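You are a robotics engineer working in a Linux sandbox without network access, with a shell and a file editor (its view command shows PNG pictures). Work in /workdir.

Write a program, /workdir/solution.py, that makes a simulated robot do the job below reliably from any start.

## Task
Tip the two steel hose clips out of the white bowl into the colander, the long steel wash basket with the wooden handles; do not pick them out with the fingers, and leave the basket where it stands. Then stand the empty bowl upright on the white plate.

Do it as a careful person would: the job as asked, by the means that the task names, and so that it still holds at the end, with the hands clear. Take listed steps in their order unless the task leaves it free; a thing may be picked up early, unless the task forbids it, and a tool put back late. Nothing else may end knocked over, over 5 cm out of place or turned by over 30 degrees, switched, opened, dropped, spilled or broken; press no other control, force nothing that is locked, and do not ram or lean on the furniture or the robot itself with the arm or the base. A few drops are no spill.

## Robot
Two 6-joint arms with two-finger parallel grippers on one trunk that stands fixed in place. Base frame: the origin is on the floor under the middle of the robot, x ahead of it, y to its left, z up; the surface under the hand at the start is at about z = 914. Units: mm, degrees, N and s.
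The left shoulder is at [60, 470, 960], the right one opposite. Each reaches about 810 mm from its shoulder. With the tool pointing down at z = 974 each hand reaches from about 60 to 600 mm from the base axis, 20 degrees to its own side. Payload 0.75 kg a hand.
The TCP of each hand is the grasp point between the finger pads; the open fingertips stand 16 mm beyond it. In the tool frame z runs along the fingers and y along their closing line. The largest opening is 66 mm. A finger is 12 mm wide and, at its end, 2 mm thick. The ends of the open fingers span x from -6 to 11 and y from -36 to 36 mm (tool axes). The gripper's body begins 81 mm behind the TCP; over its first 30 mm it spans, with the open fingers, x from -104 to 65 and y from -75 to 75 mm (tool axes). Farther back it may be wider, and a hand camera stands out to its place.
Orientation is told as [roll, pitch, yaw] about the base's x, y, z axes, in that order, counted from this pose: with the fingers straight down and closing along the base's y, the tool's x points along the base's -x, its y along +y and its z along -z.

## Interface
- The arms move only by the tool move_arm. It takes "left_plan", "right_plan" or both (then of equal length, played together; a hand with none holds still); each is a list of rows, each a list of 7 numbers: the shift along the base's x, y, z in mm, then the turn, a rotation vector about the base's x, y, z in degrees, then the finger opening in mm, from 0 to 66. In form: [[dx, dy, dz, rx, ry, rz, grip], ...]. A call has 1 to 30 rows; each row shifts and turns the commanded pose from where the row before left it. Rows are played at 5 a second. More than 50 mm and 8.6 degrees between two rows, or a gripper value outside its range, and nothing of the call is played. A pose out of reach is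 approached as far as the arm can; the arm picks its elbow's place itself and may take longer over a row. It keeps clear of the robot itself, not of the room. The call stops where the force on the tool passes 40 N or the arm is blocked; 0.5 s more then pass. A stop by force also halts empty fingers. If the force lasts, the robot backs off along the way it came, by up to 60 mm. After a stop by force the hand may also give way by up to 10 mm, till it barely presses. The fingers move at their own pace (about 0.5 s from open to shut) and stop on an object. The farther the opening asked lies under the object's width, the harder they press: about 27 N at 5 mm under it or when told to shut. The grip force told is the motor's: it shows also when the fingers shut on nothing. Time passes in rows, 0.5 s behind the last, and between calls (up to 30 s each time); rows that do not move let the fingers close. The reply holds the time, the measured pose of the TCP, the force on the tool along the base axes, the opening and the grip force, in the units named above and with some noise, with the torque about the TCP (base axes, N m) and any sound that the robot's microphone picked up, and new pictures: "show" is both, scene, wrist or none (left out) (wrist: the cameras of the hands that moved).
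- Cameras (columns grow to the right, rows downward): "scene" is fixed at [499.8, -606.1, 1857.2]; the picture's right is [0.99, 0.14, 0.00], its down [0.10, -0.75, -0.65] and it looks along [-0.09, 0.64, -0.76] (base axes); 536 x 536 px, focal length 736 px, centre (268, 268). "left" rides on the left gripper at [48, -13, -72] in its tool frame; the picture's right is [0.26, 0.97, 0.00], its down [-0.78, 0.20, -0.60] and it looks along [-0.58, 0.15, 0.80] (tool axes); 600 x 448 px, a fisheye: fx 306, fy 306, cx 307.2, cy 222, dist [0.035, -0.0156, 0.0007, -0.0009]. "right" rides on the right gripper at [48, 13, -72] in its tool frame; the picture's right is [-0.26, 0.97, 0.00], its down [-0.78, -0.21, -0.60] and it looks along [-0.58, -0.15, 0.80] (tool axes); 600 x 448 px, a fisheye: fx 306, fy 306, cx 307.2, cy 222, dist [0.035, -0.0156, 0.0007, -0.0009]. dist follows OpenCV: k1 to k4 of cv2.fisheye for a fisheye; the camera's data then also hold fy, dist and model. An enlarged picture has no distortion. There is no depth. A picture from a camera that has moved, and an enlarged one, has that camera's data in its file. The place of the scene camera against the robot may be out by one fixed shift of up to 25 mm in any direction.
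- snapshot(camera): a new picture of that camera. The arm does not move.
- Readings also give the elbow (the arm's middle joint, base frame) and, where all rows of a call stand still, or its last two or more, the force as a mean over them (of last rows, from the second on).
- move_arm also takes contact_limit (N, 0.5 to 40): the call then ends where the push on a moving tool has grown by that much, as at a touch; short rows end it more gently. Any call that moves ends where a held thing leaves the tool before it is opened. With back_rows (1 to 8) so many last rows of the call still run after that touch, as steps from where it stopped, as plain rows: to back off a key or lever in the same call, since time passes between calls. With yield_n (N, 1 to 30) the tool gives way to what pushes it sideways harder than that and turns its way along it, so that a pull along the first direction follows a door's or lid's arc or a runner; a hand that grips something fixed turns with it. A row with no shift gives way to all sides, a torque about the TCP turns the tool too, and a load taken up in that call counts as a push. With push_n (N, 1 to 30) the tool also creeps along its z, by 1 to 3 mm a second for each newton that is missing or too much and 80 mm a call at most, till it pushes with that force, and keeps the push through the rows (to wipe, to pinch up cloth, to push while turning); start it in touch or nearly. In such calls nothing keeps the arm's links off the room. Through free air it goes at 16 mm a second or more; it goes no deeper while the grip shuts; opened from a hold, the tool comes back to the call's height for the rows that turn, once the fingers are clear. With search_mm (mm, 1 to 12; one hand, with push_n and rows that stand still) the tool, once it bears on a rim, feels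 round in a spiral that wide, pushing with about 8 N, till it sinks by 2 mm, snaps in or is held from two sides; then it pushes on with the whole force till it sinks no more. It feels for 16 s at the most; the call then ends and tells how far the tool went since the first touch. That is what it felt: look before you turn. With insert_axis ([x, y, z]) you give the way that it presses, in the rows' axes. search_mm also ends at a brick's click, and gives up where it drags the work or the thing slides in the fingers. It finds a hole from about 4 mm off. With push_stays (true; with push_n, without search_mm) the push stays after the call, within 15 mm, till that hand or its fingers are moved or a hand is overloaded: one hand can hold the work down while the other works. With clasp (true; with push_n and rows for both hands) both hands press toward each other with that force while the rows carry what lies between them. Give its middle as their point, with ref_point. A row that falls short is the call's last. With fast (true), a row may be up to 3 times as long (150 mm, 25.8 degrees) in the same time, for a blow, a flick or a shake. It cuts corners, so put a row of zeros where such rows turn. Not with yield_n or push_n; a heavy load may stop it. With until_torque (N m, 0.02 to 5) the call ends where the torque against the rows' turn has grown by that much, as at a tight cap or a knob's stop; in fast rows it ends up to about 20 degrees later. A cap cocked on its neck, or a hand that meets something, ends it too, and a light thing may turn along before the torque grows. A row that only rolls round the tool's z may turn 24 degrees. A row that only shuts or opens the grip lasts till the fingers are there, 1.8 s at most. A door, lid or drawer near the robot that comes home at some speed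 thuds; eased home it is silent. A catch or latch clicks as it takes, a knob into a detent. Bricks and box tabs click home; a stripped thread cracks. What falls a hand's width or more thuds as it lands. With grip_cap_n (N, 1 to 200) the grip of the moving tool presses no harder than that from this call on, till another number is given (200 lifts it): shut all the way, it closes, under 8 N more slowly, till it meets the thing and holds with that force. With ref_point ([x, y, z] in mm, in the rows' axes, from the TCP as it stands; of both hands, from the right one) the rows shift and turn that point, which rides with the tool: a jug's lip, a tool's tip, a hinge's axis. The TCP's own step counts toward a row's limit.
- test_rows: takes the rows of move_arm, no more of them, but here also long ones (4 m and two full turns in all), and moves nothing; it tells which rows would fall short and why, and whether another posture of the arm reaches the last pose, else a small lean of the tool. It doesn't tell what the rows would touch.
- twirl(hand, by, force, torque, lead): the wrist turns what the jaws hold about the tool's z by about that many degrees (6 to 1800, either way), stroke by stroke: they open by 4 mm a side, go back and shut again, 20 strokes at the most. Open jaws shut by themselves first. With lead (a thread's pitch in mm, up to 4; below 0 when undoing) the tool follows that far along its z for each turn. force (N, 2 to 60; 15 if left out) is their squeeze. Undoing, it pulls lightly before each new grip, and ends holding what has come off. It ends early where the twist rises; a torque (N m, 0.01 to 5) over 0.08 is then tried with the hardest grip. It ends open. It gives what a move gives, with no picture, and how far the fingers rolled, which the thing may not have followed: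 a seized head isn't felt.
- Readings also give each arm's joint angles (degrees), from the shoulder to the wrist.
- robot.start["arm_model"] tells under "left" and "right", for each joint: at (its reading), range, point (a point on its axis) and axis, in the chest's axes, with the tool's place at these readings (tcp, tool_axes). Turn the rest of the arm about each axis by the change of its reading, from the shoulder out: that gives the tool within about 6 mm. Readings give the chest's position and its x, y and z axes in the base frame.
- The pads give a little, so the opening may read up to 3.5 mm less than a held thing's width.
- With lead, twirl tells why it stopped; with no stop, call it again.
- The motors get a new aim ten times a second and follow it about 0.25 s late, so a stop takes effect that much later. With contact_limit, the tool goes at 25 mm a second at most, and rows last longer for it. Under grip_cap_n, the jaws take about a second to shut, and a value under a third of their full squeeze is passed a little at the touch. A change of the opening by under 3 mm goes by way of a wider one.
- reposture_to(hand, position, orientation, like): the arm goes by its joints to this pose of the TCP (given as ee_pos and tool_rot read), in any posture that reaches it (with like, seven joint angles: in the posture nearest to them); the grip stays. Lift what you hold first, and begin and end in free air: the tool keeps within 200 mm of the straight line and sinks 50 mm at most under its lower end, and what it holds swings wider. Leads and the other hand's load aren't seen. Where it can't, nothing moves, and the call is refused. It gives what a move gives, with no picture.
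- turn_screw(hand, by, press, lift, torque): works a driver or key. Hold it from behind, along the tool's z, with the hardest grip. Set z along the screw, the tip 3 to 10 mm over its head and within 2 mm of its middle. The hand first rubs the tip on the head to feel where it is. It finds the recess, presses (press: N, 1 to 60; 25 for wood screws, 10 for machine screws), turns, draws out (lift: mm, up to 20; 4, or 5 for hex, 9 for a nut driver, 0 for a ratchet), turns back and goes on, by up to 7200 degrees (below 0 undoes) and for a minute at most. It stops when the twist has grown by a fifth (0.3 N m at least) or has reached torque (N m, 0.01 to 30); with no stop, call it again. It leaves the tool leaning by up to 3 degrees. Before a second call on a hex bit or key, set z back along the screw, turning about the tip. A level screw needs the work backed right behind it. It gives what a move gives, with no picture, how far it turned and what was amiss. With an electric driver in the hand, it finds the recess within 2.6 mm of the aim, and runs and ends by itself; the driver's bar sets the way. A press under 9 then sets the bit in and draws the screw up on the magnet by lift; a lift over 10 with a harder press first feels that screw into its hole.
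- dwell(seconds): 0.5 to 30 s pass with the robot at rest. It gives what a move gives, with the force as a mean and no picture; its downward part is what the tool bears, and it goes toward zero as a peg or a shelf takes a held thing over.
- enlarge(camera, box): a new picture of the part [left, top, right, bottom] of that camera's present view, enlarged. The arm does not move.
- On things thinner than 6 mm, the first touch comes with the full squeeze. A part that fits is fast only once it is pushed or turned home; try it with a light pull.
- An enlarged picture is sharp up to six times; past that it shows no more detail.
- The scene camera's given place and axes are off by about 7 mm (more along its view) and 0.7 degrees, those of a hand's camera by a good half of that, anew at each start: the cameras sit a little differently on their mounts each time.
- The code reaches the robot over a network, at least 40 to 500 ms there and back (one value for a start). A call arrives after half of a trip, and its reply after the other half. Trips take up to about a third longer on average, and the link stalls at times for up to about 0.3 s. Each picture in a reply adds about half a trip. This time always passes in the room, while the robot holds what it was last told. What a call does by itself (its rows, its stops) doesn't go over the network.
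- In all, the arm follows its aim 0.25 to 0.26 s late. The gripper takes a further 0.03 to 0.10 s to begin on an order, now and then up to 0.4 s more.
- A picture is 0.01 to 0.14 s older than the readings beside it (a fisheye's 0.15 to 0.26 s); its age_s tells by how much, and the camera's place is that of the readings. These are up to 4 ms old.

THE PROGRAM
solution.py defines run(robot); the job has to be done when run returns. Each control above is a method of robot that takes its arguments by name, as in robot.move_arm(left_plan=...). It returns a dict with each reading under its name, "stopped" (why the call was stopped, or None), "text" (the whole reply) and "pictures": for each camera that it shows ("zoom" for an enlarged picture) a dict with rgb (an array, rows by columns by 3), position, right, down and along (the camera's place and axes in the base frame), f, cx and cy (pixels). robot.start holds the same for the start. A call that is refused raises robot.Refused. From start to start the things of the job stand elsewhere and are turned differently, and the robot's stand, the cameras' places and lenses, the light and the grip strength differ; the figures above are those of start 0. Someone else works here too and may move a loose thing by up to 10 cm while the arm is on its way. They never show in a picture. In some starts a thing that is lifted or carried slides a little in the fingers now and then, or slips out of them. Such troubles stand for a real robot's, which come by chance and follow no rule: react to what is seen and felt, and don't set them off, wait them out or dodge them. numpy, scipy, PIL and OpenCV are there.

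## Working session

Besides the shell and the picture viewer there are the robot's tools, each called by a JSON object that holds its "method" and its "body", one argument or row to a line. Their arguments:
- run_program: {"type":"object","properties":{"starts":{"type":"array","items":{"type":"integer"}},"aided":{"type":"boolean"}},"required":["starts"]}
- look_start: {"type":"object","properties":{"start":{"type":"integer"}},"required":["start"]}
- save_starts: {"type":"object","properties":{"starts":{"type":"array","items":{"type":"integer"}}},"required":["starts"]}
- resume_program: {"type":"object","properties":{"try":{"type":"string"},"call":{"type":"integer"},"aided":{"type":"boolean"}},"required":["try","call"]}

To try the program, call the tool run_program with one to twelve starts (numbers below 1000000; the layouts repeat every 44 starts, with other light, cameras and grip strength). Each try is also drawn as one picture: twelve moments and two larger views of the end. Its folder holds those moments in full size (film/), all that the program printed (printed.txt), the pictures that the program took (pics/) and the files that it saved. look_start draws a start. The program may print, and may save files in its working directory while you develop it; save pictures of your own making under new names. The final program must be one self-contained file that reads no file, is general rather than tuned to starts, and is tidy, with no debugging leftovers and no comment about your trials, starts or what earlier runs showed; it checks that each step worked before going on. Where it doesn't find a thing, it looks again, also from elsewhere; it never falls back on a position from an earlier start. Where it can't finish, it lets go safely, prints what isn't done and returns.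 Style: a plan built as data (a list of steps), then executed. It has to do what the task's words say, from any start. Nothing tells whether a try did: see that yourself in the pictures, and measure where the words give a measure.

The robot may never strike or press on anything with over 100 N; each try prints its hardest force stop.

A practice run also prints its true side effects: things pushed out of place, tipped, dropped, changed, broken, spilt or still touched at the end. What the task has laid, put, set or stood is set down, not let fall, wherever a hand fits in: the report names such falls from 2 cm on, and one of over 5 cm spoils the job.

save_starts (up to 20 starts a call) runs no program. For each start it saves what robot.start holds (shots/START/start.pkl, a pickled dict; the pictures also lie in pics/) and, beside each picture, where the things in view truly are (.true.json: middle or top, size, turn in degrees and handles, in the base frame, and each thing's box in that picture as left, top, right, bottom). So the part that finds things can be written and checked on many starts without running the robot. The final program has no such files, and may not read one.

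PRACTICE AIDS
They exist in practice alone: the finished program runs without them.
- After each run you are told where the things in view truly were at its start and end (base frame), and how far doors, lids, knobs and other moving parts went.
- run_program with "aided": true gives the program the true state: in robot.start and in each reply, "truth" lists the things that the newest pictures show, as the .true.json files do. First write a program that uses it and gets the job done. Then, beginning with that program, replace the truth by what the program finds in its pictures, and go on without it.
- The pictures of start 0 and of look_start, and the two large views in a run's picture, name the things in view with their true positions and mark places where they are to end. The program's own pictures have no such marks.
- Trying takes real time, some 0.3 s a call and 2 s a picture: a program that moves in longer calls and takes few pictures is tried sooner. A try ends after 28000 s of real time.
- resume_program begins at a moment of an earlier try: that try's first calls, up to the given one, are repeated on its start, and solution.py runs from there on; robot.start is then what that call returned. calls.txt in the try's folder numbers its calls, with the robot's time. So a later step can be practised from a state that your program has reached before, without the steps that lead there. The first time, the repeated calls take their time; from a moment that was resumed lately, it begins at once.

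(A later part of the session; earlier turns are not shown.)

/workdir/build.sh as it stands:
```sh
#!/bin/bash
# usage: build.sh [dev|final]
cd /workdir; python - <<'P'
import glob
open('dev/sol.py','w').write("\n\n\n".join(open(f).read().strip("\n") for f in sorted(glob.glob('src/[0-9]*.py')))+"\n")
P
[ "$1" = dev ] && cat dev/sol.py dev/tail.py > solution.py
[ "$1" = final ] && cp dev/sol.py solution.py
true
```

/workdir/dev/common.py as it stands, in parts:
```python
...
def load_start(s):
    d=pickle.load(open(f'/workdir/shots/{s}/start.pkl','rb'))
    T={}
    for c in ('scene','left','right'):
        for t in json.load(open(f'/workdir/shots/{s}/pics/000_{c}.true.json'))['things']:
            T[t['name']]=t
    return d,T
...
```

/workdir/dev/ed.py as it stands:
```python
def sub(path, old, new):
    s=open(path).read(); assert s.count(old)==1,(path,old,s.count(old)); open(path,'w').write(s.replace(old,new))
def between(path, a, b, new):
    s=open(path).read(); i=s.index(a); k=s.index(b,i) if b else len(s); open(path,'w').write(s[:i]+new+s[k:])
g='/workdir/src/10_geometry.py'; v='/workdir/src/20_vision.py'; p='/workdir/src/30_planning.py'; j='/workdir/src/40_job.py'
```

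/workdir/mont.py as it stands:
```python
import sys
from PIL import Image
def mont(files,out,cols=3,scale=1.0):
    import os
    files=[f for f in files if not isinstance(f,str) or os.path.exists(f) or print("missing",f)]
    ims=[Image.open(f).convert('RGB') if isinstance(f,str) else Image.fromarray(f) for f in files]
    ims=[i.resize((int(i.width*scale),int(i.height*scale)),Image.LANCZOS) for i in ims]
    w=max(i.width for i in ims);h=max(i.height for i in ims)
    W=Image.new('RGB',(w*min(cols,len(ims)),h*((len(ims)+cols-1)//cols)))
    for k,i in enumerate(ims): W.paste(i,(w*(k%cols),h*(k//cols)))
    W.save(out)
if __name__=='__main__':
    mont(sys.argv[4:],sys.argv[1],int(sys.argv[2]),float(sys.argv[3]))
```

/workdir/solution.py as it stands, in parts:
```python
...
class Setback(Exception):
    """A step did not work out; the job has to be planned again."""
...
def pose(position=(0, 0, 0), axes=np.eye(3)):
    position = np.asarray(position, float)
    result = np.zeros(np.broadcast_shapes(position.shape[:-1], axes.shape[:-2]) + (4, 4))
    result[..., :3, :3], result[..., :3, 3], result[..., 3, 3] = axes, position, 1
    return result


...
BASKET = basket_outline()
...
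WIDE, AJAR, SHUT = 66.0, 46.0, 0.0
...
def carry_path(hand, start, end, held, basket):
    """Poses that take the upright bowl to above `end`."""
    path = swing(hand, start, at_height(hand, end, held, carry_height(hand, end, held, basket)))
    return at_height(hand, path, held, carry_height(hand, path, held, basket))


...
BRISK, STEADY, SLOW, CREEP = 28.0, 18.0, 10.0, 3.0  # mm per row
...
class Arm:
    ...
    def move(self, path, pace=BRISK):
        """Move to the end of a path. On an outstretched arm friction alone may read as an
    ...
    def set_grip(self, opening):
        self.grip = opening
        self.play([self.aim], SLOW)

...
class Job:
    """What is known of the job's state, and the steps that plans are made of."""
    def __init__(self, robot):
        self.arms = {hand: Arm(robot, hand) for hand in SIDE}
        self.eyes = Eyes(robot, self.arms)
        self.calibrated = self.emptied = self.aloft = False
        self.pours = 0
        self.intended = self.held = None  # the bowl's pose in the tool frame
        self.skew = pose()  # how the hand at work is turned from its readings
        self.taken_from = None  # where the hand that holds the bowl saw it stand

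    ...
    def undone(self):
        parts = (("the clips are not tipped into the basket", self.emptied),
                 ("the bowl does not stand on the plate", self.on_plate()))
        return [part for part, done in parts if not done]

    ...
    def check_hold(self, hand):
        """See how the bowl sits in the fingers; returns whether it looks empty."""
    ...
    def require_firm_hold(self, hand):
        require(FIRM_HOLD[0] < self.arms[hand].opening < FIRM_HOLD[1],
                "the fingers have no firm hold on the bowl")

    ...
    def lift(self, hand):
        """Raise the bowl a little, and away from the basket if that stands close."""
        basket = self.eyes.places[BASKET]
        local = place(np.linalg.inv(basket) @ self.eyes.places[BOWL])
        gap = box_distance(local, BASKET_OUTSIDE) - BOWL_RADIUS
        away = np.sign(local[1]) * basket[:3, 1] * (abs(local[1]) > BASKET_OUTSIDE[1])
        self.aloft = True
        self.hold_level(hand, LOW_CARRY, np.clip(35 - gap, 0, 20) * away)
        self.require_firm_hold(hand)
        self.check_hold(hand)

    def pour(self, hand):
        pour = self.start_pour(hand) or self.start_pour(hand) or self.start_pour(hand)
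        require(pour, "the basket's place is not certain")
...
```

{"method": "run_program", "body": {
  "starts": [11,99,136,137,138,139],
  "aided": true
}}

```text
start 11: the program ran to its end; ended at 136 s after 79 calls; force stops 0; side effects: none; picture: runs/013_start11/film.png
truly, at the start (base frame, mm): cereal bowl middle [520.0, 0.0, 948.0], turned -90.0 degrees; colander middle [490.0, -288.0, 963.0], turned 4.0 degrees; hose clip middle [518.0, -13.0, 930.0], turned -89.0 degrees; hose clip middle [522.0, 13.0, 930.0], turned -89.0 degrees; plate top [390.0, 241.0, 920.0], turned -6.0 degrees; side plate middle [390.0, 241.0, 924.0], turned -6.0 degrees; wood screw middle [645.0, -650.0, 968.0], slid to 0.0 (shut 0.0, open 24.0); sponge middle [635.0, 310.0, 930.0]; microfibre cloth middle [660.0, 563.0, 917.0], its own corners [[548.0, 675.0, 917.0], [547.0, 452.0, 917.0], [771.0, 450.0, 918.0], [773.0, 675.0, 918.0]], 100% lying open; timber cleat middle [645.0, -650.0, 933.0], turned -90.0 degrees
truly, at the end (base frame, mm): cereal bowl middle [396.0, 253.0, 954.0], turned -81.0 degrees; colander middle [490.0, -288.0, 963.0], turned 4.0 degrees; hose clip middle [568.0, -334.0, 923.0], turned -85.0 degrees; hose clip middle [562.0, -308.0, 923.0], turned -85.0 degrees; plate top [390.0, 241.0, 920.0], turned -6.0 degrees; side plate middle [390.0, 241.0, 924.0], turned -6.0 degrees; sponge middle [635.0, 310.0, 930.0]; wood screw middle [645.0, -650.0, 968.0], slid to 0.0 (shut 0.0, open 24.0); microfibre cloth middle [660.0, 563.0, 917.0], its own corners [[548.0, 675.0, 917.0], [547.0, 452.0, 917.0], [771.0, 450.0, 918.0], [773.0, 675.0, 918.0]], 100% lying open
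truly, parts that move: wood screw slides from 0 (shut) to 24 (open) mm: 0 at the start, 0 to 0 on the way, 0 at the end; cloth drawer slides from 0 (shut) to 380 (open) mm: 0 at the start, 0 to 0 on the way, 0 at the end; tool drawer slides from 0 (shut) to 380 (open) mm: 0 at the start, 0 to 0 on the way, 0 at the end; dishwasher start button slides from 0 (shut) to 3 (open) mm: -0 at the start, -0 to -0 on the way, -0 at the end
Done.

start 99: the program ran to its end; ended at 195 s after 111 calls; force stops 0; side effects: none; picture: runs/013_start99/film.png
truly, at the start (base frame, mm): cereal bowl middle [520.0, 0.0, 948.0], turned -90.0 degrees; colander middle [490.0, -288.0, 963.0], turned 4.0 degrees; hose clip middle [518.0, -13.0, 930.0], turned -89.0 degrees; hose clip middle [522.0, 13.0, 930.0], turned -89.0 degrees; plate top [390.0, 241.0, 920.0], turned -6.0 degrees; side plate middle [390.0, 241.0, 924.0], turned -6.0 degrees; wood screw middle [645.0, -650.0, 968.0], slid to 0.0 (shut 0.0, open 24.0); sponge middle [635.0, 310.0, 930.0]; microfibre cloth middle [660.0, 563.0, 917.0], its own corners [[548.0, 675.0, 917.0], [547.0, 452.0, 917.0], [771.0, 450.0, 918.0], [773.0, 675.0, 918.0]], 100% lying open; timber cleat middle [645.0, -650.0, 933.0], turned -90.0 degrees
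truly, at the end (base frame, mm): cereal bowl middle [402.0, 238.0, 954.0], turned -143.0 degrees; colander middle [490.0, -288.0, 963.0], turned 4.0 degrees; hose clip middle [592.0, -328.0, 924.0], turned -62.0 degrees; hose clip middle [583.0, -302.0, 924.0], turned -62.0 degrees; plate top [390.0, 242.0, 920.0], turned -7.0 degrees; side plate middle [390.0, 242.0, 924.0], turned -7.0 degrees; sponge middle [635.0, 310.0, 930.0]; wood screw middle [645.0, -650.0, 968.0], slid to 0.0 (shut 0.0, open 24.0); microfibre cloth middle [660.0, 563.0, 917.0], its own corners [[548.0, 675.0, 917.0], [547.0, 452.0, 917.0], [771.0, 450.0, 918.0], [773.0, 675.0, 918.0]], 100% lying open
truly, parts that move: wood screw slides from 0 (shut) to 24 (open) mm: 0 at the start, 0 to 0 on the way, 0 at the end; cloth drawer slides from 0 (shut) to 380 (open) mm: 0 at the start, 0 to 0 on the way, 0 at the end; tool drawer slides from 0 (shut) to 380 (open) mm: 0 at the start, 0 to 0 on the way, 0 at the end
Setback: the bowl slipped out of the fingers.
Done.

start 136: the program ran to its end; ended at 92 s after 52 calls; force stops 0; side effects: none; picture: runs/013_start136/film.png
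truly, at the start (base frame, mm): cereal bowl middle [470.0, 150.0, 948.0], turned -90.0 degrees; colander middle [470.0, -30.0, 963.0], turned 0.0 degrees; hose clip middle [468.0, 137.0, 930.0], turned -89.0 degrees; hose clip middle [472.0, 163.0, 930.0], turned -89.0 degrees; plate top [394.0, 414.0, 920.0], turned -97.0 degrees; side plate middle [394.0, 414.0, 924.0], turned -97.0 degrees; wood screw middle [595.0, -500.0, 968.0], slid to 0.0 (shut 0.0, open 24.0); sponge middle [585.0, 460.0, 930.0]; timber cleat middle [595.0, -500.0, 933.0], turned -90.0 degrees; cross screwdriver middle [545.0, -750.0, 929.0], turned -86.0 degrees; spoon middle [605.0, -315.0, 923.0], turned -2.0 degrees
truly, at the end (base frame, mm): cereal bowl middle [389.0, 413.0, 954.0], turned -97.0 degrees; colander middle [470.0, -30.0, 963.0], turned 0.0 degrees; hose clip middle [379.0, -40.0, 923.0], turned -42.0 degrees; hose clip middle [356.0, -26.0, 923.0], turned -42.0 degrees; plate top [394.0, 414.0, 920.0], turned -97.0 degrees; side plate middle [394.0, 414.0, 924.0], turned -97.0 degrees; wood screw middle [595.0, -500.0, 968.0], slid to 0.0 (shut 0.0, open 24.0); sponge middle [585.0, 460.0, 930.0]; timber cleat middle [595.0, -500.0, 933.0], turned -90.0 degrees; cross screwdriver middle [545.0, -750.0, 929.0], turned -86.0 degrees; spoon middle [605.0, -315.0, 923.0], turned -2.0 degrees
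truly, parts that move: wood screw slides from 0 (shut) to 24 (open) mm: 0 at the start, 0 to 0 on the way, 0 at the end; cloth drawer slides from 0 (shut) to 380 (open) mm: 0 at the start, 0 to 0 on the way, 0 at the end; tool drawer slides from 0 (shut) to 380 (open) mm: 0 at the start, 0 to 0 on the way, 0 at the end; dishwasher start button slides from 0 (shut) to 3 (open) mm: -0 at the start, -0 to -0 on the way, -0 at the end
Done.

start 137: the program ran to its end; ended at 97 s after 51 calls; force stops 0; side effects: none; picture: runs/013_start137/film.png
truly, at the start (base frame, mm): cereal bowl middle [520.0, 200.0, 948.0], turned -90.0 degrees; colander middle [528.0, -57.0, 963.0], turned 179.0 degrees; hose clip middle [518.0, 187.0, 930.0], turned -89.0 degrees; hose clip middle [522.0, 213.0, 930.0], turned -89.0 degrees; plate top [415.0, 417.0, 920.0], turned 174.0 degrees; side plate middle [415.0, 417.0, 924.0], turned 174.0 degrees; wood screw middle [645.0, -450.0, 968.0], slid to 0.0 (shut 0.0, open 24.0); sponge middle [635.0, 510.0, 930.0]; timber cleat middle [645.0, -450.0, 933.0], turned -90.0 degrees; cross screwdriver middle [595.0, -700.0, 929.0], turned -86.0 degrees
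truly, at the end (base frame, mm): cereal bowl middle [407.0, 416.0, 954.0], turned -103.0 degrees; colander middle [528.0, -57.0, 963.0], turned 179.0 degrees; hose clip middle [489.0, -50.0, 923.0], turned -84.0 degrees; hose clip middle [482.0, -24.0, 923.0], turned -84.0 degrees; plate top [415.0, 417.0, 920.0], turned 174.0 degrees; side plate middle [415.0, 417.0, 924.0], turned 174.0 degrees; wood screw middle [645.0, -450.0, 968.0], slid to 0.0 (shut 0.0, open 24.0); sponge middle [635.0, 510.0, 930.0]; timber cleat middle [645.0, -450.0, 933.0], turned -90.0 degrees; cross screwdriver middle [595.0, -700.0, 929.0], turned -86.0 degrees
truly, parts that move: wood screw slides from 0 (shut) to 24 (open) mm: 0 at the start, 0 to 0 on the way, 0 at the end; cloth drawer slides from 0 (shut) to 380 (open) mm: 0 at the start, 0 to 0 on the way, 0 at the end; tool drawer slides from 0 (shut) to 380 (open) mm: 0 at the start, 0 to 0 on the way, 0 at the end; dishwasher start button slides from 0 (shut) to 3 (open) mm: -0 at the start, -0 to -0 on the way, -0 at the end
Done.

start 138: the program ran to its end; ended at 95 s after 50 calls; force stops 0; side effects: none; picture: runs/013_start138/film.png
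truly, at the start (base frame, mm): cereal bowl middle [470.0, 100.0, 948.0], turned -90.0 degrees; colander middle [470.0, -80.0, 963.0], turned 0.0 degrees; hose clip middle [468.0, 87.0, 930.0], turned -89.0 degrees; hose clip middle [472.0, 113.0, 930.0], turned -89.0 degrees; plate top [363.0, 353.0, 920.0], turned 164.0 degrees; side plate middle [363.0, 353.0, 924.0], turned 164.0 degrees; wood screw middle [595.0, -550.0, 968.0], slid to 0.0 (shut 0.0, open 24.0); sponge middle [585.0, 410.0, 930.0]; timber cleat middle [595.0, -550.0, 933.0], turned -90.0 degrees; spoon middle [605.0, -365.0, 923.0], turned -2.0 degrees; microfibre cloth middle [610.0, 663.0, 917.0], its own corners [[498.0, 775.0, 917.0], [497.0, 552.0, 917.0], [721.0, 550.0, 918.0], [723.0, 775.0, 918.0]], 100% lying open
truly, at the end (base frame, mm): cereal bowl middle [360.0, 355.0, 954.0], turned -106.0 degrees; colander middle [470.0, -80.0, 963.0], turned 0.0 degrees; hose clip middle [454.0, -54.0, 923.0], turned -84.0 degrees; hose clip middle [447.0, -28.0, 923.0], turned -84.0 degrees; plate top [363.0, 353.0, 920.0], turned 164.0 degrees; side plate middle [363.0, 353.0, 924.0], turned 164.0 degrees; wood screw middle [595.0, -550.0, 968.0], slid to 0.0 (shut 0.0, open 24.0); sponge middle [585.0, 410.0, 930.0]; timber cleat middle [595.0, -550.0, 933.0], turned -90.0 degrees; spoon middle [605.0, -365.0, 923.0], turned -2.0 degrees; microfibre cloth middle [610.0, 663.0, 917.0], its own corners [[498.0, 775.0, 917.0], [497.0, 552.0, 917.0], [721.0, 550.0, 918.0], [723.0, 775.0, 918.0]], 100% lying open
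truly, parts that move: wood screw slides from 0 (shut) to 24 (open) mm: 0 at the start, 0 to 0 on the way, 0 at the end; cloth drawer slides from 0 (shut) to 380 (open) mm: 0 at the start, 0 to 0 on the way, 0 at the end; tool drawer slides from 0 (shut) to 380 (open) mm: 0 at the start, 0 to 0 on the way, 0 at the end
Done.

start 139: the program ran to its end; ended at 104 s after 50 calls; force stops 0; side effects: none; picture: runs/013_start139/film.png
truly, at the start (base frame, mm): cereal bowl middle [470.0, 150.0, 948.0], turned -90.0 degrees; colander middle [435.0, -76.0, 963.0], turned 11.0 degrees; hose clip middle [468.0, 137.0, 930.0], turned -89.0 degrees; hose clip middle [472.0, 163.0, 930.0], turned -89.0 degrees; plate top [382.0, 387.0, 920.0], turned 85.0 degrees; side plate middle [382.0, 387.0, 924.0], turned 85.0 degrees; wood screw middle [595.0, -500.0, 968.0], slid to 0.0 (shut 0.0, open 24.0); sponge middle [585.0, 460.0, 930.0]; timber cleat middle [595.0, -500.0, 933.0], turned -90.0 degrees; cross screwdriver middle [545.0, -750.0, 929.0], turned -86.0 degrees; spoon middle [605.0, -315.0, 923.0], turned -2.0 degrees
truly, at the end (base frame, mm): cereal bowl middle [382.0, 386.0, 954.0], turned -113.0 degrees; colander middle [435.0, -76.0, 963.0], turned 12.0 degrees; hose clip middle [375.0, -75.0, 923.0], turned 16.0 degrees; hose clip middle [351.0, -86.0, 923.0], turned 17.0 degrees; plate top [382.0, 387.0, 920.0], turned 85.0 degrees; side plate middle [382.0, 387.0, 924.0], turned 85.0 degrees; wood screw middle [595.0, -500.0, 968.0], slid to 0.0 (shut 0.0, open 24.0); sponge middle [585.0, 460.0, 930.0]; timber cleat middle [595.0, -500.0, 933.0], turned -90.0 degrees; cross screwdriver middle [545.0, -750.0, 929.0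], turned -86.0 degrees; spoon middle [605.0, -315.0, 923.0], turned -2.0 degrees
truly, parts that move: wood screw slides from 0 (shut) to 24 (open) mm: 0 at the start, 0 to 0 on the way, 0 at the end; cloth drawer slides from 0 (shut) to 380 (open) mm: 0 at the start, 0 to 0 on the way, 0 at the end; tool drawer slides from 0 (shut) to 380 (open) mm: 0 at the start, 0 to 0 on the way, 0 at the end; dishwasher start button slides from 0 (shut) to 3 (open) mm: -0 at the start, -0 to -0 on the way, -0 at the end
Done.
```

```bash
cd /workdir && sed -n '/^RELEASE/,$p' runs/013_start99/log.txt | cut -c1-150 | sed -n 8,75p; echo; sed -n '/^GRASP/,/^STAND/p' runs/013_start139/log.txt | cut -c1-150
```

```text
GRASP 93.4
  mv 43 l [ 379.  140. 1088.] e [-1.  3. -7.] q [461. -28.  61. -76.] F 15 op 66.0 B [453.  51. 948.] 0
  see 44 bowl wrist OK [463.  53. 977.] z -19 sl 8 sup 0.92 sh 0.88 True err [10.  2.]
  clutter 44 0
  see 46 bowl scene OK [444.  61. 981.] z -3 sl 0 sup 0.95 sh 1.00 True err [-9. 10.]
  see 47 basket scene OK [ 498. -298. 1000.] z 25 sl 0 sup 0.48 sh 0.84 True err [  8. -10.] yaw 3.4
  mv 48 l [ 396.   95. 1015.] e [-1.  3. -9.] q [ 465.  -18.   51. -100.] F 15 op 66.0 B [453.  51. 948.] 0
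  see 49 bowl wrist OK [454.  54. 974.] z -13 sl 5 sup 0.93 sh 0.70 True err [1. 3.]
  clutter 49 0
  mv 50 l [390.  97. 984.] e [ 3. -2. -0.] q [442. -21.  44. -97.] F 10 op 66.0 B [453.  51. 948.] 0
  mv 52 l [394.  77. 952.] e [-1.  1.  5.] q [442. -23.  38. -94.] F 5 op 45.9 B [453.  51. 948.] 0
  mv 54 l [393.  76. 950.] e [-2.  0.  3.] q [441. -23.  38. -94.] F 7 op 9.9 B [459.  54. 951.] 5
  held 55 [-1. -6.  6.] [ 3. -3.] tilt 5
  clutter 55 0
LIFT 109.0
  mv 56 l [ 396.   78. 1007.] e [ -1.   0. -25.] q [ 481.  -11.   54. -105.] F 12 op 9.9 B [ 456.   52. 1004.] 2
  held 57 [ 0. -5.  6.] [ 3. -4.] tilt 7
  clutter 57 0
STAND_ON_PLATE 112.0
   ! 58 stopped in row 12 (left hand): the held thing left the tool; the commanded pose is now the measured one None
  mv 58 l [ 414.  238. 1027.] e [ 1. -3. -5.] q [443. -29.  69. -53.] F 7 op 0.0 B [440. 124. 959.] 24
PRINT Setback: the bowl slipped out of the fingers.
  mv 59 l [ 415.  237. 1027.] e [ 0. -0.  0.] q [443. -29.  68. -53.] F 4 op 45.9 B [440. 124. 959.] 24
  mv 60 l [ 415.  249. 1078.] e [  2.  -3. -10.] q [474. -28.  79. -57.] F 8 op 45.9 B [440. 124. 959.] 24
  mv 61 l [ 304.  469. 1155.] e [ 3. -1. -3.] q [467.  -1. 110.   1.] F 8 op 66.0 B [440. 124. 959.] 24
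SURVEY 122.6
  see 63 bowl scene no [444. 159. 981.] z -95 sl 0 sup 0.27 sh 1.00 True err [ 4. 35.]
  see 64 bowl scene no [461.  89. 981.] z -81 sl 0 sup 0.29 sh 1.00 True err [ 21. -35.]
  see 65 bowl scene no [680. 291. 981.] z -41 sl 0 sup 0.16 sh 1.00 False err [240. 167.]
  see 66 bowl scene OK [454. 120. 981.] z 9 sl 23 sup 0.96 sh 1.00 True err [14. -4.]
  see 67 plate scene OK [400. 242. 933.] z 13 sl 0 sup 0.91 sh 0.67 True err [10.  1.]
  see 67 basket scene OK [ 499. -298. 1000.] z 24 sl 0 sup 0.49 sh 0.84 True err [  9. -10.] yaw 3.3
CALIBRATE 122.6
PLAN [('grasp', 'left', 25), ('lift', 'left'), ('stand_on_plate', 'left'), ('release', 'left'), ('sight_bowl', 'left'), ('park', 'left')]
GRASP 122.6
  mv 68 l [ 372.  154. 1124.] e [-1.  1.  0.] q [ 525.    4.   85. -115.] F 18 op 66.0 B [440. 124. 959.] 24
  see 69 bowl wrist OK [456. 131. 987.] z 3 sl 25 sup 0.86 sh 0.88 True err [16.  7.]
  clutter 69 0
  see 71 bowl scene no [446. 161. 981.] z -117 sl 0 sup 0.26 sh 1.00 True err [ 6. 37.]
  see 72 bowl scene no [461.  88. 981.] z -85 sl 0 sup 0.31 sh 1.00 True err [ 21. -36.]
  see 73 bowl scene no [395. 188. 981.] z 30 sl 0 sup 0.14 sh 1.00 True err [-45.  64.]
  see 74 basket scene OK [ 497. -298. 1000.] z 28 sl 0 sup 0.44 sh 0.84 True err [  7. -10.] yaw 3.3
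  mv 75 l [ 385.  161. 1058.] e [-2. -0.  4.] q [ 489.    1.   74. -110.] F 7 op 66.0 B [440. 124. 959.] 24
  see 76 bowl wrist OK [453. 130. 977.] z -3 sl 23 sup 0.79 sh 0.66 True err [13.  6.]
  clutter 76 0
  mv 77 l [ 382.  162. 1010.] e [ 2. -0.  0.] q [ 460.    1.   65. -110.] F 7 op 66.0 B [440. 124. 959.] 24
  mv 79 l [388. 154. 968.] e [-1. -0.  2.] q [ 449.    0.   58. -110.] F 6 op 45.9 B [440. 124. 959.] 24
  mv 81 l [388. 154. 967.] e [-1. -0.  1.] q [ 448.   -0.   58. -110.] F 6 op 9.9 B [439. 129. 961.] 13
  held 82 [ 2. -2. 10.] [ 4. -8.] tilt 16
  clutter 82 0
LIFT 150.7
  mv 83 l [ 394.  147. 1010.] e [  1.  -1. -20.] q [ 433.   -7.   49. -106.] F 17 op 9.6 B [ 453.  123. 1012.] 3
  held 84 [ 3. -2.  9.] [ 4. -8.] tilt 2
  clutter 84 0
STAND_ON_PLATE 153.3
  mv 85 l [ 407.  230. 1021.] e [ -4.   2. -11.] q [438. -30.  67. -48.] F 14 op 9.6 B [ 449.  177. 1030.] 6
  held 86 [ 3. -3.  9.] [ 4. -7.] tilt 2
  clutter 86 0
  see 88 plate scene OK [401. 242. 933.] z 14 sl 0 sup 0.96 sh 0.64 True err [11. -0.]
  mv 89 l [ 362.  290. 1020.] e [  2.   0. -11.] q [388. -31.  70. -39.] F 15 op 9.6 B [ 404.  237. 1029.] 7
  held 90 [-0. -3.  7.] [ 5. -7.] tilt 1
  clutter 90 0
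  mv 91 l [356. 294. 977.] e [-2.  1. -1.] q [357. -33.  62. -33.] F 4 op 9.6 B [399. 241. 985.] 7
   ! 92 stopped in row 2 (left hand): the force on the tool changed by as much as was asked; the commanded pose now lies on the row's line, as far alo
  mv 92 l [356. 294. 974.] e [-3.  2. 50.] q [356. -33.  62. -33.] F 9 op 9.6 B [399. 242. 982.] 6
   ! 93 stopped in row 3 (left hand): the force on the tool changed by as much as was asked; the commanded pose now lies on the row's line, as far alo
  mv 93 l [357. 294. 973.] e [-2.  2. 49.] q [355. -33.  62. -33.] F 4 op 9.6 B [400. 241. 981.] 7
   ! 94 stopped in row 3 (left hand): the force on the tool changed by as much as was asked; the commanded pose now lies on the row's line, as far alo

GRASP 11.7
  mv 8 l [ 400.  223. 1095.] e [-2. -1. -2.] q [440. -30.  64. -69.] F 15 op 65.9 B [470. 150. 948.] 0
  see 9 bowl wrist OK [470. 153. 982.] z -0 sl 1 sup 0.95 sh 0.88 True err [0. 3.]
  see 11 bowl scene OK [469. 151. 981.] z 17 sl 0 sup 0.96 sh 1.00 True err [-1.  1.]
  see 12 basket scene OK [ 439.  -75. 1000.] z 15 sl 0 sup 0.57 sh 1.00 True err [4. 1.] yaw 12.1
  mv 13 l [ 404.  201. 1028.] e [-1.  2.  2.] q [404. -31.  49. -71.] F 8 op 65.9 B [470. 150. 948.] 0
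  see 14 bowl wrist OK [470. 152. 981.] z -1 sl 1 sup 0.91 sh 0.74 True err [0. 2.]
  mv 15 l [403. 204. 990.] e [ 0. -1. -0.] q [380. -38.  43. -62.] F 7 op 65.9 B [470. 150. 948.] 0
  mv 17 l [409. 182. 951.] e [-4.  3. -4.] q [381. -40.  37. -61.] F 13 op 46.0 B [470. 150. 948.] 0
  mv 19 l [411. 180. 952.] e [-2.  1. -3.] q [382. -40.  37. -61.] F 7 op 10.3 B [469. 154. 951.] 6
  held 20 [-0. -3.  2.] [ 9. -5.] tilt 9
  clutter 20 45
LIFT 34.9
  mv 21 l [ 410.  183. 1025.] e [ -0.   1. -19.] q [455. -21.  63. -85.] F 13 op 9.9 B [ 467.  161. 1008.] 11
  held 22 [-2. -7. -4.] [ 7. -6.] tilt 6
  clutter 22 36
POUR 38.7
  mv 23 l [ 286.  -61. 1099.] e [  2.   1. -14.] q [ 566.   -6.   71. -116.] F 29 op 9.7 B [ 340.  -92. 1088.] 5
  held 24 [-2. -5. -6.] [ 7. -9.] tilt 5
  clutter 24 41
  see 25 basket scene OK [ 437.  -78. 1000.] z 0 sl 0 sup 0.56 sh 0.78 True err [ 2. -2.] yaw 11.9
  mv 26 l [ 281.  -53. 1118.] e [  2.  -0. -14.] q [ 568.  -49.   80. -115.] F 20 op 9.7 B [ 318.  -89. 1083.] 46
  held 27 [-2. -5. -5.] [ 7. -8.] tilt 44
  clutter 27 15
  see 28 basket scene OK [ 436.  -78. 1000.] z -7 sl 0 sup 0.44 sh 0.80 True err [ 1. -2.] yaw 12.0
   ! 29 None thud
  mv 29 l [ 317.  -51. 1136.] e [  2.  -4. -12.] q [ 533. -108.   86. -108.] F 2 op 9.7 B [ 323. -104. 1104.] 106
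  held 30 [ 1. -6.  1.] [ 0. -6.] tilt 108
  clutter 30 0
  mv 31 l [ 302.  -57. 1070.] e [  4.  -5. -34.] q [ 557.  -10.   67. -102.] F 29 op 9.7 B [ 351.  -97. 1061.] 3
  held 32 [ 2. -6.  5.] [ 1. -5.] tilt 4
  clutter 32 0
STAND_ON_PLATE 71.6
```

```bash
cd /workdir && python - <<'P'
import sys; sys.path.insert(0,'dev')
from ed import *
sub(j,"self.calibrated = self.emptied = self.aloft = False","self.calibrated = self.emptied = self.spilt = self.aloft = False")
sub(j,'''(("the clips are not tipped into the basket", self.emptied),''','''(("the clips are not tipped into the basket", self.emptied and not self.spilt),''')
sub(j,'''np.clip(35 - gap, 0, 20) * away)
        self.require_firm_hold(hand)
        self.check_hold(hand)
''','''np.clip(35 - gap, 0, 20) * away)
        self.require_firm_hold(hand)
        looks_empty = self.check_hold(hand)
        if not self.pours:
            self.spilt = looks_empty
''')
P
cat > dev/drop.py <<'P'


# ---- development: rehearse a drop on the way to the basket
_run2 = run
def run(robot):
    seed = int(np.asarray(robot.start['pictures']['scene']['position']).sum() * 10)
    part = np.random.default_rng(seed).choice([0.35, 0.5, 0.65, 0.8, 1.0])
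    carry0 = Job.carry; done = []
    def carry(self, hand, tool):
        if done: return carry0(self, hand, tool)
        done.append(1); arm = self.arms[hand]
        path = carry_path(hand, arm.aim, tool, self.held, self.eyes.places[BASKET])
        arm.move(path[:int(part * len(path))], STEADY)
        arm.set_grip(40); arm.move([pose(30 * Z) @ arm.aim]); arm.set_grip(SHUT)
        print('dropped at', part)
        raise Setback('rehearsed drop')
    Job.carry = carry
    _run2(robot)
P
./build.sh dev; cat dev/drop.py >> solution.py; cd dev; python - <<'P'
from common import *
for s in list(range(20))+list(range(44,64)):
    d,T=load_start(s); seed=int(np.asarray(d['pictures']['scene']['position']).sum()*10)
    print(s,np.random.default_rng(seed).choice([0.35, 0.5, 0.65, 0.8, 1.0]),end=' | ')
P
```

```text
0 1.0 | 1 0.8 | 2 1.0 | 3 1.0 | 4 0.5 | 5 0.8 | 6 0.5 | 7 0.65 | 8 0.5 | 9 0.5 | 10 0.8 | 11 0.65 | 12 1.0 | 13 0.8 | 14 1.0 | 15 0.8 | 16 0.5 | 17 0.8 | 18 0.5 | 19 0.5 | 44 0.8 | 45 1.0 | 46 1.0 | 47 0.8 | 48 1.0 | 49 0.35 | 50 0.65 | 51 0.8 | 52 1.0 | 53 1.0 | 54 0.5 | 55 0.65 | 56 0.35 | 57 0.5 | 58 0.35 | 59 0.35 | 60 0.5 | 61 0.65 | 62 0.5 | 63 0.65 | 
```

{"method": "run_program", "body": {
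  "starts": [0,5,7,9,56,13],
  "aided": true
}}

```text
start 0: the program ran to its end; ended at 160 s after 59 calls; force stops 0; side effects: bowl was dropped, not set down; picture: runs/014_start0/film.png
truly, at the start (base frame, mm): cereal bowl middle [520.0, 100.0, 948.0], turned -90.0 degrees; colander middle [478.0, -89.0, 963.0], turned 178.0 degrees; hose clip middle [518.0, 87.0, 930.0], turned -89.0 degrees; hose clip middle [522.0, 113.0, 930.0], turned -89.0 degrees; plate top [414.0, 357.0, 920.0], turned 166.0 degrees; side plate middle [414.0, 357.0, 924.0], turned 166.0 degrees; wood screw middle [645.0, -550.0, 968.0], slid to 0.0 (shut 0.0, open 24.0); sponge middle [635.0, 410.0, 930.0]; timber cleat middle [645.0, -550.0, 933.0], turned -90.0 degrees
truly, at the end (base frame, mm): cereal bowl middle [377.0, -82.0, 952.0], turned -129.0 degrees; colander middle [476.0, -88.0, 963.0], turned 178.0 degrees; hose clip middle [366.0, -91.0, 933.0], turned -135.0 degrees; hose clip middle [387.0, -75.0, 934.0], turned -135.0 degrees; plate top [414.0, 357.0, 920.0], turned 166.0 degrees; side plate middle [414.0, 357.0, 924.0], turned 166.0 degrees; wood screw middle [645.0, -550.0, 968.0], slid to 0.0 (shut 0.0, open 24.0); sponge middle [635.0, 410.0, 930.0]; timber cleat middle [645.0, -550.0, 933.0], turned -90.0 degrees
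truly, parts that move: wood screw slides from 0 (shut) to 24 (open) mm: 0 at the start, 0 to 0 on the way, 0 at the end; cloth drawer slides from 0 (shut) to 380 (open) mm: 0 at the start, 0 to 0 on the way, 0 at the end; tool drawer slides from 0 (shut) to 380 (open) mm: 0 at the start, 0 to 0 on the way, 0 at the end
dropped at 1.0
Setback: rehearsed drop.
Setback: the arms find no way between bowl, basket and plate.
Setback: the arms find no way between bowl, basket and plate.
Setback: the arms find no way between bowl, basket and plate.
Setback: the arms find no way between bowl, basket and plate.
Not done: the clips are not tipped into the basket; the bowl does not stand on the plate.

start 5: the program ran to its end; ended at 141 s after 59 calls; force stops 0; side effects: bowl was dropped, not set down; picture: runs/014_start5/film.png
truly, at the start (base frame, mm): cereal bowl middle [520.0, 200.0, 948.0], turned -90.0 degrees; colander middle [528.0, -57.0, 963.0], turned 179.0 degrees; hose clip middle [518.0, 187.0, 930.0], turned -89.0 degrees; hose clip middle [522.0, 213.0, 930.0], turned -89.0 degrees; plate top [415.0, 417.0, 920.0], turned 174.0 degrees; side plate middle [415.0, 417.0, 924.0], turned 174.0 degrees; wood screw middle [645.0, -450.0, 968.0], slid to 0.0 (shut 0.0, open 24.0); sponge middle [635.0, 510.0, 930.0]; timber cleat middle [645.0, -450.0, 933.0], turned -90.0 degrees; cross screwdriver middle [595.0, -700.0, 929.0], turned -86.0 degrees
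truly, at the end (base frame, mm): cereal bowl middle [423.0, -47.0, 952.0], turned -61.0 degrees; colander middle [527.0, -56.0, 963.0], turned 179.0 degrees; hose clip middle [423.0, -62.0, 934.0], turned -86.0 degrees; hose clip middle [425.0, -35.0, 934.0], turned -86.0 degrees; plate top [415.0, 417.0, 920.0], turned 174.0 degrees; side plate middle [415.0, 417.0, 924.0], turned 174.0 degrees; wood screw middle [645.0, -450.0, 968.0], slid to 0.0 (shut 0.0, open 24.0); sponge middle [635.0, 510.0, 930.0]; timber cleat middle [645.0, -450.0, 933.0], turned -90.0 degrees; cross screwdriver middle [595.0, -700.0, 929.0], turned -86.0 degrees
truly, parts that move: wood screw slides from 0 (shut) to 24 (open) mm: 0 at the start, 0 to 0 on the way, 0 at the end; cloth drawer slides from 0 (shut) to 380 (open) mm: 0 at the start, 0 to 0 on the way, 0 at the end; tool drawer slides from 0 (shut) to 380 (open) mm: 0 at the start, 0 to 0 on the way, 0 at the end
dropped at 0.8
Setback: rehearsed drop.
Setback: the arms find no way between bowl, basket and plate.
Setback: the arms find no way between bowl, basket and plate.
Setback: the arms find no way between bowl, basket and plate.
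Setback: the arms find no way between bowl, basket and plate.
Not done: the clips are not tipped into the basket; the bowl does not stand on the plate.

start 7: the program ran to its end; ended at 212 s after 167 calls; force stops 0; side effects: bowl tipped; bowl was dropped, not set down; picture: runs/014_start7/film.png
truly, at the start (base frame, mm): cereal bowl middle [470.0, 150.0, 948.0], turned -90.0 degrees; colander middle [435.0, -76.0, 963.0], turned 11.0 degrees; hose clip middle [468.0, 137.0, 930.0], turned -89.0 degrees; hose clip middle [472.0, 163.0, 930.0], turned -89.0 degrees; plate top [382.0, 387.0, 920.0], turned 85.0 degrees; side plate middle [382.0, 387.0, 924.0], turned 85.0 degrees; wood screw middle [595.0, -500.0, 968.0], slid to 0.0 (shut 0.0, open 24.0); sponge middle [585.0, 460.0, 930.0]; timber cleat middle [595.0, -500.0, 933.0], turned -90.0 degrees; cross screwdriver middle [545.0, -750.0, 929.0], turned -86.0 degrees; spoon middle [605.0, -315.0, 923.0], turned -2.0 degrees
truly, at the end (base frame, mm): cereal bowl middle [374.0, -50.0, 966.0], turned -71.0 degrees; colander middle [434.0, -74.0, 963.0], turned 11.0 degrees; hose clip middle [381.0, -83.0, 939.0], turned -19.0 degrees; hose clip middle [355.0, -78.0, 941.0], turned -19.0 degrees; plate top [382.0, 387.0, 920.0], turned 85.0 degrees; side plate middle [382.0, 387.0, 924.0], turned 85.0 degrees; wood screw middle [595.0, -500.0, 968.0], slid to 0.0 (shut 0.0, open 24.0); sponge middle [585.0, 460.0, 930.0]; timber cleat middle [595.0, -500.0, 933.0], turned -90.0 degrees; cross screwdriver middle [545.0, -750.0, 929.0], turned -86.0 degrees; spoon middle [605.0, -315.0, 923.0], turned -2.0 degrees
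truly, parts that move: wood screw slides from 0 (shut) to 24 (open) mm: 0 at the start, 0 to 0 on the way, 0 at the end; cloth drawer slides from 0 (shut) to 380 (open) mm: 0 at the start, 0 to 0 on the way, 0 at the end; tool drawer slides from 0 (shut) to 380 (open) mm: 0 at the start, 0 to 0 on the way, 0 at the end
dropped at 0.65
Setback: rehearsed drop.
Setback: the bowl cannot be found standing on the counter.
Setback: the bowl cannot be found standing on the counter.
Setback: the bowl cannot be found standing on the counter.
Setback: the bowl cannot be found standing on the counter.
Not done: the clips are not tipped into the basket; the bowl does not stand on the plate.

start 9: the program ran to its end; ended at 258 s after 163 calls; force stops 0; side effects: bowl tipped; bowl was dropped, not set down; picture: runs/014_start9/film.png
truly, at the start (base frame, mm): cereal bowl middle [470.0, 150.0, 948.0], turned -90.0 degrees; colander middle [470.0, -30.0, 963.0], turned 0.0 degrees; hose clip middle [468.0, 137.0, 930.0], turned -89.0 degrees; hose clip middle [472.0, 163.0, 930.0], turned -89.0 degrees; plate top [364.0, 379.0, 920.0], turned -117.0 degrees; side plate middle [364.0, 379.0, 924.0], turned -117.0 degrees; wood screw middle [595.0, -500.0, 968.0], slid to 0.0 (shut 0.0, open 24.0); sponge middle [585.0, 460.0, 930.0]; timber cleat middle [595.0, -500.0, 933.0], turned -90.0 degrees; cross screwdriver middle [545.0, -750.0, 929.0], turned -86.0 degrees; spoon middle [605.0, -315.0, 923.0], turned -2.0 degrees
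truly, at the end (base frame, mm): cereal bowl middle [399.0, 107.0, 962.0], turned -80.0 degrees; colander middle [470.0, -31.0, 963.0], turned 0.0 degrees; hose clip middle [426.0, 125.0, 940.0], turned -18.0 degrees; hose clip middle [402.0, 137.0, 936.0], turned -18.0 degrees; plate top [364.0, 379.0, 920.0], turned -117.0 degrees; side plate middle [364.0, 379.0, 924.0], turned -117.0 degrees; wood screw middle [595.0, -500.0, 968.0], slid to 0.0 (shut 0.0, open 24.0); sponge middle [585.0, 460.0, 930.0]; timber cleat middle [595.0, -500.0, 933.0], turned -90.0 degrees; cross screwdriver middle [545.0, -750.0, 929.0], turned -86.0 degrees; spoon middle [605.0, -315.0, 923.0], turned -2.0 degrees
truly, parts that move: wood screw slides from 0 (shut) to 24 (open) mm: 0 at the start, 0 to 0 on the way, 0 at the end; cloth drawer slides from 0 (shut) to 380 (open) mm: 0 at the start, 0 to 0 on the way, 0 at the end; tool drawer slides from 0 (shut) to 380 (open) mm: 0 at the start, 0 to 0 on the way, 0 at the end
dropped at 0.5
Setback: rehearsed drop.
Setback: the bowl cannot be found standing on the counter.
Setback: the bowl cannot be found standing on the counter.
Setback: the bowl cannot be found standing on the counter.
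Setback: the bowl cannot be found standing on the counter.
Not done: the clips are not tipped into the basket; the bowl does not stand on the plate.

start 56: the program ran to its end; ended at 279 s after 145 calls; force stops 0; side effects: none; picture: runs/014_start56/film.png
truly, at the start (base frame, mm): cereal bowl middle [470.0, 100.0, 948.0], turned -90.0 degrees; colander middle [470.0, -80.0, 963.0], turned 0.0 degrees; hose clip middle [468.0, 87.0, 930.0], turned -89.0 degrees; hose clip middle [472.0, 113.0, 930.0], turned -89.0 degrees; plate top [377.0, 336.0, 920.0], turned 100.0 degrees; side plate middle [377.0, 336.0, 924.0], turned 100.0 degrees; wood screw middle [595.0, -550.0, 968.0], slid to 0.0 (shut 0.0, open 24.0); sponge middle [585.0, 410.0, 930.0]; timber cleat middle [595.0, -550.0, 933.0], turned -90.0 degrees; spoon middle [605.0, -365.0, 923.0], turned -2.0 degrees; microfibre cloth middle [610.0, 663.0, 917.0], its own corners [[498.0, 775.0, 917.0], [497.0, 552.0, 917.0], [721.0, 550.0, 918.0], [723.0, 775.0, 918.0]], 100% lying open
truly, at the end (base frame, mm): cereal bowl middle [381.0, 330.0, 954.0], turned -139.0 degrees; colander middle [470.0, -84.0, 963.0], turned 1.0 degrees; hose clip middle [440.0, -54.0, 923.0], turned -84.0 degrees; hose clip middle [433.0, -29.0, 923.0], turned -84.0 degrees; plate top [377.0, 336.0, 920.0], turned 100.0 degrees; side plate middle [377.0, 336.0, 924.0], turned 100.0 degrees; wood screw middle [595.0, -550.0, 968.0], slid to 0.0 (shut 0.0, open 24.0); sponge middle [585.0, 410.0, 930.0]; timber cleat middle [595.0, -550.0, 933.0], turned -90.0 degrees; spoon middle [605.0, -365.0, 923.0], turned -2.0 degrees; microfibre cloth middle [610.0, 663.0, 917.0], its own corners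 [[498.0, 775.0, 917.0], [497.0, 552.0, 917.0], [721.0, 550.0, 918.0], [723.0, 775.0, 918.0]], 100% lying open
truly, parts that move: wood screw slides from 0 (shut) to 24 (open) mm: 0 at the start, 0 to 0 on the way, 0 at the end; cloth drawer slides from 0 (shut) to 380 (open) mm: 0 at the start, 0 to 0 on the way, 0 at the end; tool drawer slides from 0 (shut) to 380 (open) mm: 0 at the start, 0 to 0 on the way, 0 at the end
dropped at 0.35
Setback: rehearsed drop.
Setback: the basket's place is not certain.
Done.

start 13: the program ran to its end; ended at 202 s after 124 calls; force stops 0; side effects: none; picture: runs/014_start13/film.png
truly, at the start (base frame, mm): cereal bowl middle [470.0, 150.0, 948.0], turned -90.0 degrees; colander middle [421.0, -106.0, 963.0], turned 177.0 degrees; hose clip middle [468.0, 137.0, 930.0], turned -89.0 degrees; hose clip middle [472.0, 163.0, 930.0], turned -89.0 degrees; plate top [394.0, 395.0, 920.0], turned 57.0 degrees; side plate middle [394.0, 395.0, 924.0], turned 57.0 degrees; wood screw middle [595.0, -500.0, 968.0], slid to 0.0 (shut 0.0, open 24.0); sponge middle [585.0, 460.0, 930.0]; timber cleat middle [595.0, -500.0, 933.0], turned -90.0 degrees; cross screwdriver middle [545.0, -750.0, 929.0], turned -86.0 degrees; spoon middle [605.0, -315.0, 923.0], turned -2.0 degrees
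truly, at the end (base frame, mm): cereal bowl middle [394.0, 389.0, 954.0], turned 132.0 degrees; colander middle [403.0, -105.0, 963.0], turned 177.0 degrees; hose clip middle [391.0, -132.0, 923.0], turned -50.0 degrees; hose clip middle [371.0, -114.0, 923.0], turned -50.0 degrees; plate top [394.0, 395.0, 920.0], turned 57.0 degrees; side plate middle [394.0, 395.0, 924.0], turned 57.0 degrees; wood screw middle [595.0, -500.0, 968.0], slid to 0.0 (shut 0.0, open 24.0); sponge middle [585.0, 460.0, 930.0]; timber cleat middle [595.0, -500.0, 933.0], turned -90.0 degrees; cross screwdriver middle [545.0, -750.0, 929.0], turned -86.0 degrees; spoon middle [605.0, -315.0, 923.0], turned -2.0 degrees
truly, parts that move: wood screw slides from 0 (shut) to 24 (open) mm: 0 at the start, 0 to 0 on the way, 0 at the end; cloth drawer slides from 0 (shut) to 380 (open) mm: 0 at the start, 0 to 0 on the way, 0 at the end; tool drawer slides from 0 (shut) to 380 (open) mm: 0 at the start, 0 to 0 on the way, 0 at the end; middle parts drawer slides from 0 (shut) to 380 (open) mm: 0 at the start, 0 to 0 on the way, 0 at the end; dishwasher start button slides from 0 (shut) to 3 (open) mm: -0 at the start, -0 to -0 on the way, -0 at the end
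dropped at 0.8
Setback: rehearsed drop.
Done.
```

```bash
cd /workdir && python - <<'P'
import glob
from PIL import Image
import numpy as np
from mont import mont
ims=[]
for s in (0,5,7,9):
    f=sorted(glob.glob(f'runs/014_start{s}/pics/*_scene.png'))[-1]
    ims.append(np.array(Image.open(f).crop((130,170,400,400)).resize((675,575),Image.BICUBIC)))
mont(ims,'/tmp/m.png',2,1)
P
for s in 0 7 9; do sed -n '/rehearsed/,$p' runs/014_start$s/log.txt | cut -c1-150 | head -16; done
```

```text
PRINT Setback: rehearsed drop.
  mv 27 l [ 304.  468. 1151.] e [ 4. -1. -7.] q [465.  -1. 109.  -0.] F 8 op 65.9 B [377. -82. 952.] 0
SURVEY 57.9
  see 29 bowl scene OK [372. -81. 981.] z 11 sl 0 sup 0.96 sh 1.00 True err [-5.  1.]
  see 30 plate scene OK [412. 359. 933.] z 9 sl 0 sup 0.94 sh 1.00 True err [-2.  2.]
  see 30 basket scene OK [ 471.  -88. 1000.] z -0 sl 0 sup 0.56 sh 1.00 True err [-5. -0.] yaw -2.2
CALIBRATE 57.9
  mv 31 l [ 305.   -6. 1090.] e [-0.  3. -7.] q [ 503.   -9.   53. -110.] F 18 op 65.9 B [377. -82. 952.] 0
  see 32 bowl wrist OK [380. -77. 983.] z -2 sl 3 sup 0.93 sh 0.88 True err [3. 5.]
  see 34 bowl scene OK [372. -81. 981.] z 10 sl 0 sup 0.96 sh 1.00 True err [-5.  1.]
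PRINT Setback: the arms find no way between bowl, basket and plate.
  mv 35 l [ 301.  468. 1154.] e [ 1. -2. -4.] q [465.  -1. 109.  -0.] F 12 op 65.9 B [377. -82. 952.] 0
SURVEY 84.0
  see 37 bowl scene OK [380. -75. 981.] z 3 sl 0 sup 0.97 sh 1.00 True err [3. 7.]
  see 38 plate scene OK [420. 362. 933.] z -0 sl 0 sup 0.94 sh 1.00 True err [6. 5.]
  see 38 basket scene OK [ 477.  -83. 1000.] z -6 sl 0 sup 0.57 sh 1.00 True err [1. 5.] yaw -2.4
PRINT Setback: rehearsed drop.
  mv 27 l [ 304.  470. 1151.] e [ 3. -0. -7.] q [465.  -1. 109.   0.] F 10 op 65.9 B [374. -50. 966.] 41
SURVEY 45.9
  see 29 bowl scene no [397. 401. 981.] z 279 sl 0 sup 0.95 sh 0.60 True err [ 23. 451.]
  see 30 bowl scene no [353. -69. 981.] z -121 sl 0 sup 0.16 sh 1.00 False err [-21. -19.]
  see 31 bowl scene no [377. -67. 981.] z 23 sl 0 sup 0.05 sh 1.00 False err [  3. -17.]
  see 32 bowl scene no [398. 401. 981.] z 276 sl 1 sup 0.96 sh 0.66 True err [ 24. 451.]
  see 33 bowl scene no [343. -53. 981.] z -61 sl 27 sup 0.33 sh 1.00 True err [-31.  -3.]
  see 34 bowl scene no [370. -69. 981.] z -71 sl 21 sup 0.27 sh 1.00 False err [ -4. -19.]
  see 35 plate scene OK [382. 392. 933.] z 16 sl 0 sup 0.95 sh 0.86 True err [-0.  5.]
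  see 35 basket scene OK [ 438.  -67. 1000.] z 24 sl 0 sup 0.50 sh 1.00 True err [4. 7.] yaw 11.5
  mv 36 l [ 305.  471. 1153.] e [ 5.  1. -4.] q [466.  -0. 109.   0.] F 10 op 65.9 B [374. -50. 966.] 41
  see 37 bowl wrist no [ 353.  408. 1009.] z 27 sl 1 sup 0.92 sh 0.77 True err [-21. 458.]
  see 37 bowl wrist no [785. 497. 914.] z -32 sl 5 sup -0.25 sh 1.00 False err [411. 547.]
  see 37 bowl wrist no [808. 592. 913.] z -42 sl 7 sup -0.23 sh 1.00 False err [434. 642.]
  mv 38 l [ 301.  401. 1156.] e [ 1.  1. -2.] q [470.  -0. 109.  28.] F 15 op 65.9 B [374. -50. 966.] 41
PRINT Setback: rehearsed drop.
  mv 27 l [ 305.  471. 1153.] e [ 5.  0. -6.] q [467.  -0. 109.   1.] F 9 op 66.0 B [399. 107. 962.] 38
SURVEY 51.2
  see 29 bowl scene no [379. 317. 981.] z 172 sl 0 sup 0.95 sh 1.00 True err [-20. 210.]
  see 30 bowl scene no [400. 269. 981.] z 87 sl 0 sup 0.29 sh 1.00 True err [  1. 162.]
  see 31 bowl scene no [379. 317. 981.] z 172 sl 0 sup 0.95 sh 0.82 True err [-20. 210.]
  see 32 bowl scene no [379. 317. 981.] z 172 sl 0 sup 0.95 sh 1.00 True err [-20. 210.]
  see 33 bowl scene no [378. 317. 981.] z 170 sl 0 sup 0.96 sh 0.82 True err [-21. 210.]
  see 34 bowl scene no [386. 298. 981.] z 112 sl 7 sup 0.38 sh 1.00 True err [-13. 191.]
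  see 35 plate scene OK [361. 380. 933.] z 17 sl 0 sup 0.94 sh 1.00 True err [-3.  1.]
  see 35 basket scene OK [ 468.  -40. 1000.] z 25 sl 0 sup 0.62 sh 1.00 True err [-2. -9.] yaw -0.0
  see 36 bowl wrist OK [ 336.  405. 1004.] z 23 sl 2 sup 0.91 sh 0.82 True err [-63. 298.]
  mv 37 l [ 298.  401. 1155.] e [-2.  1. -3.] q [468.  -0. 109.  29.] F 16 op 66.0 B [399. 107. 962.] 38
  see 38 bowl wrist no [ 338.  393. 1006.] z 26 sl 3 sup 0.94 sh 0.93 True err [-61. 286.]
  see 38 bowl wrist no [786. 254. 971.] z -19 sl 5 sup -0.12 sh 1.00 False err [387. 147.]
  see 38 bowl wrist OK [ 337.  396. 1006.] z 26 sl 2 sup 0.94 sh 0.93 True err [-62. 289.]
```

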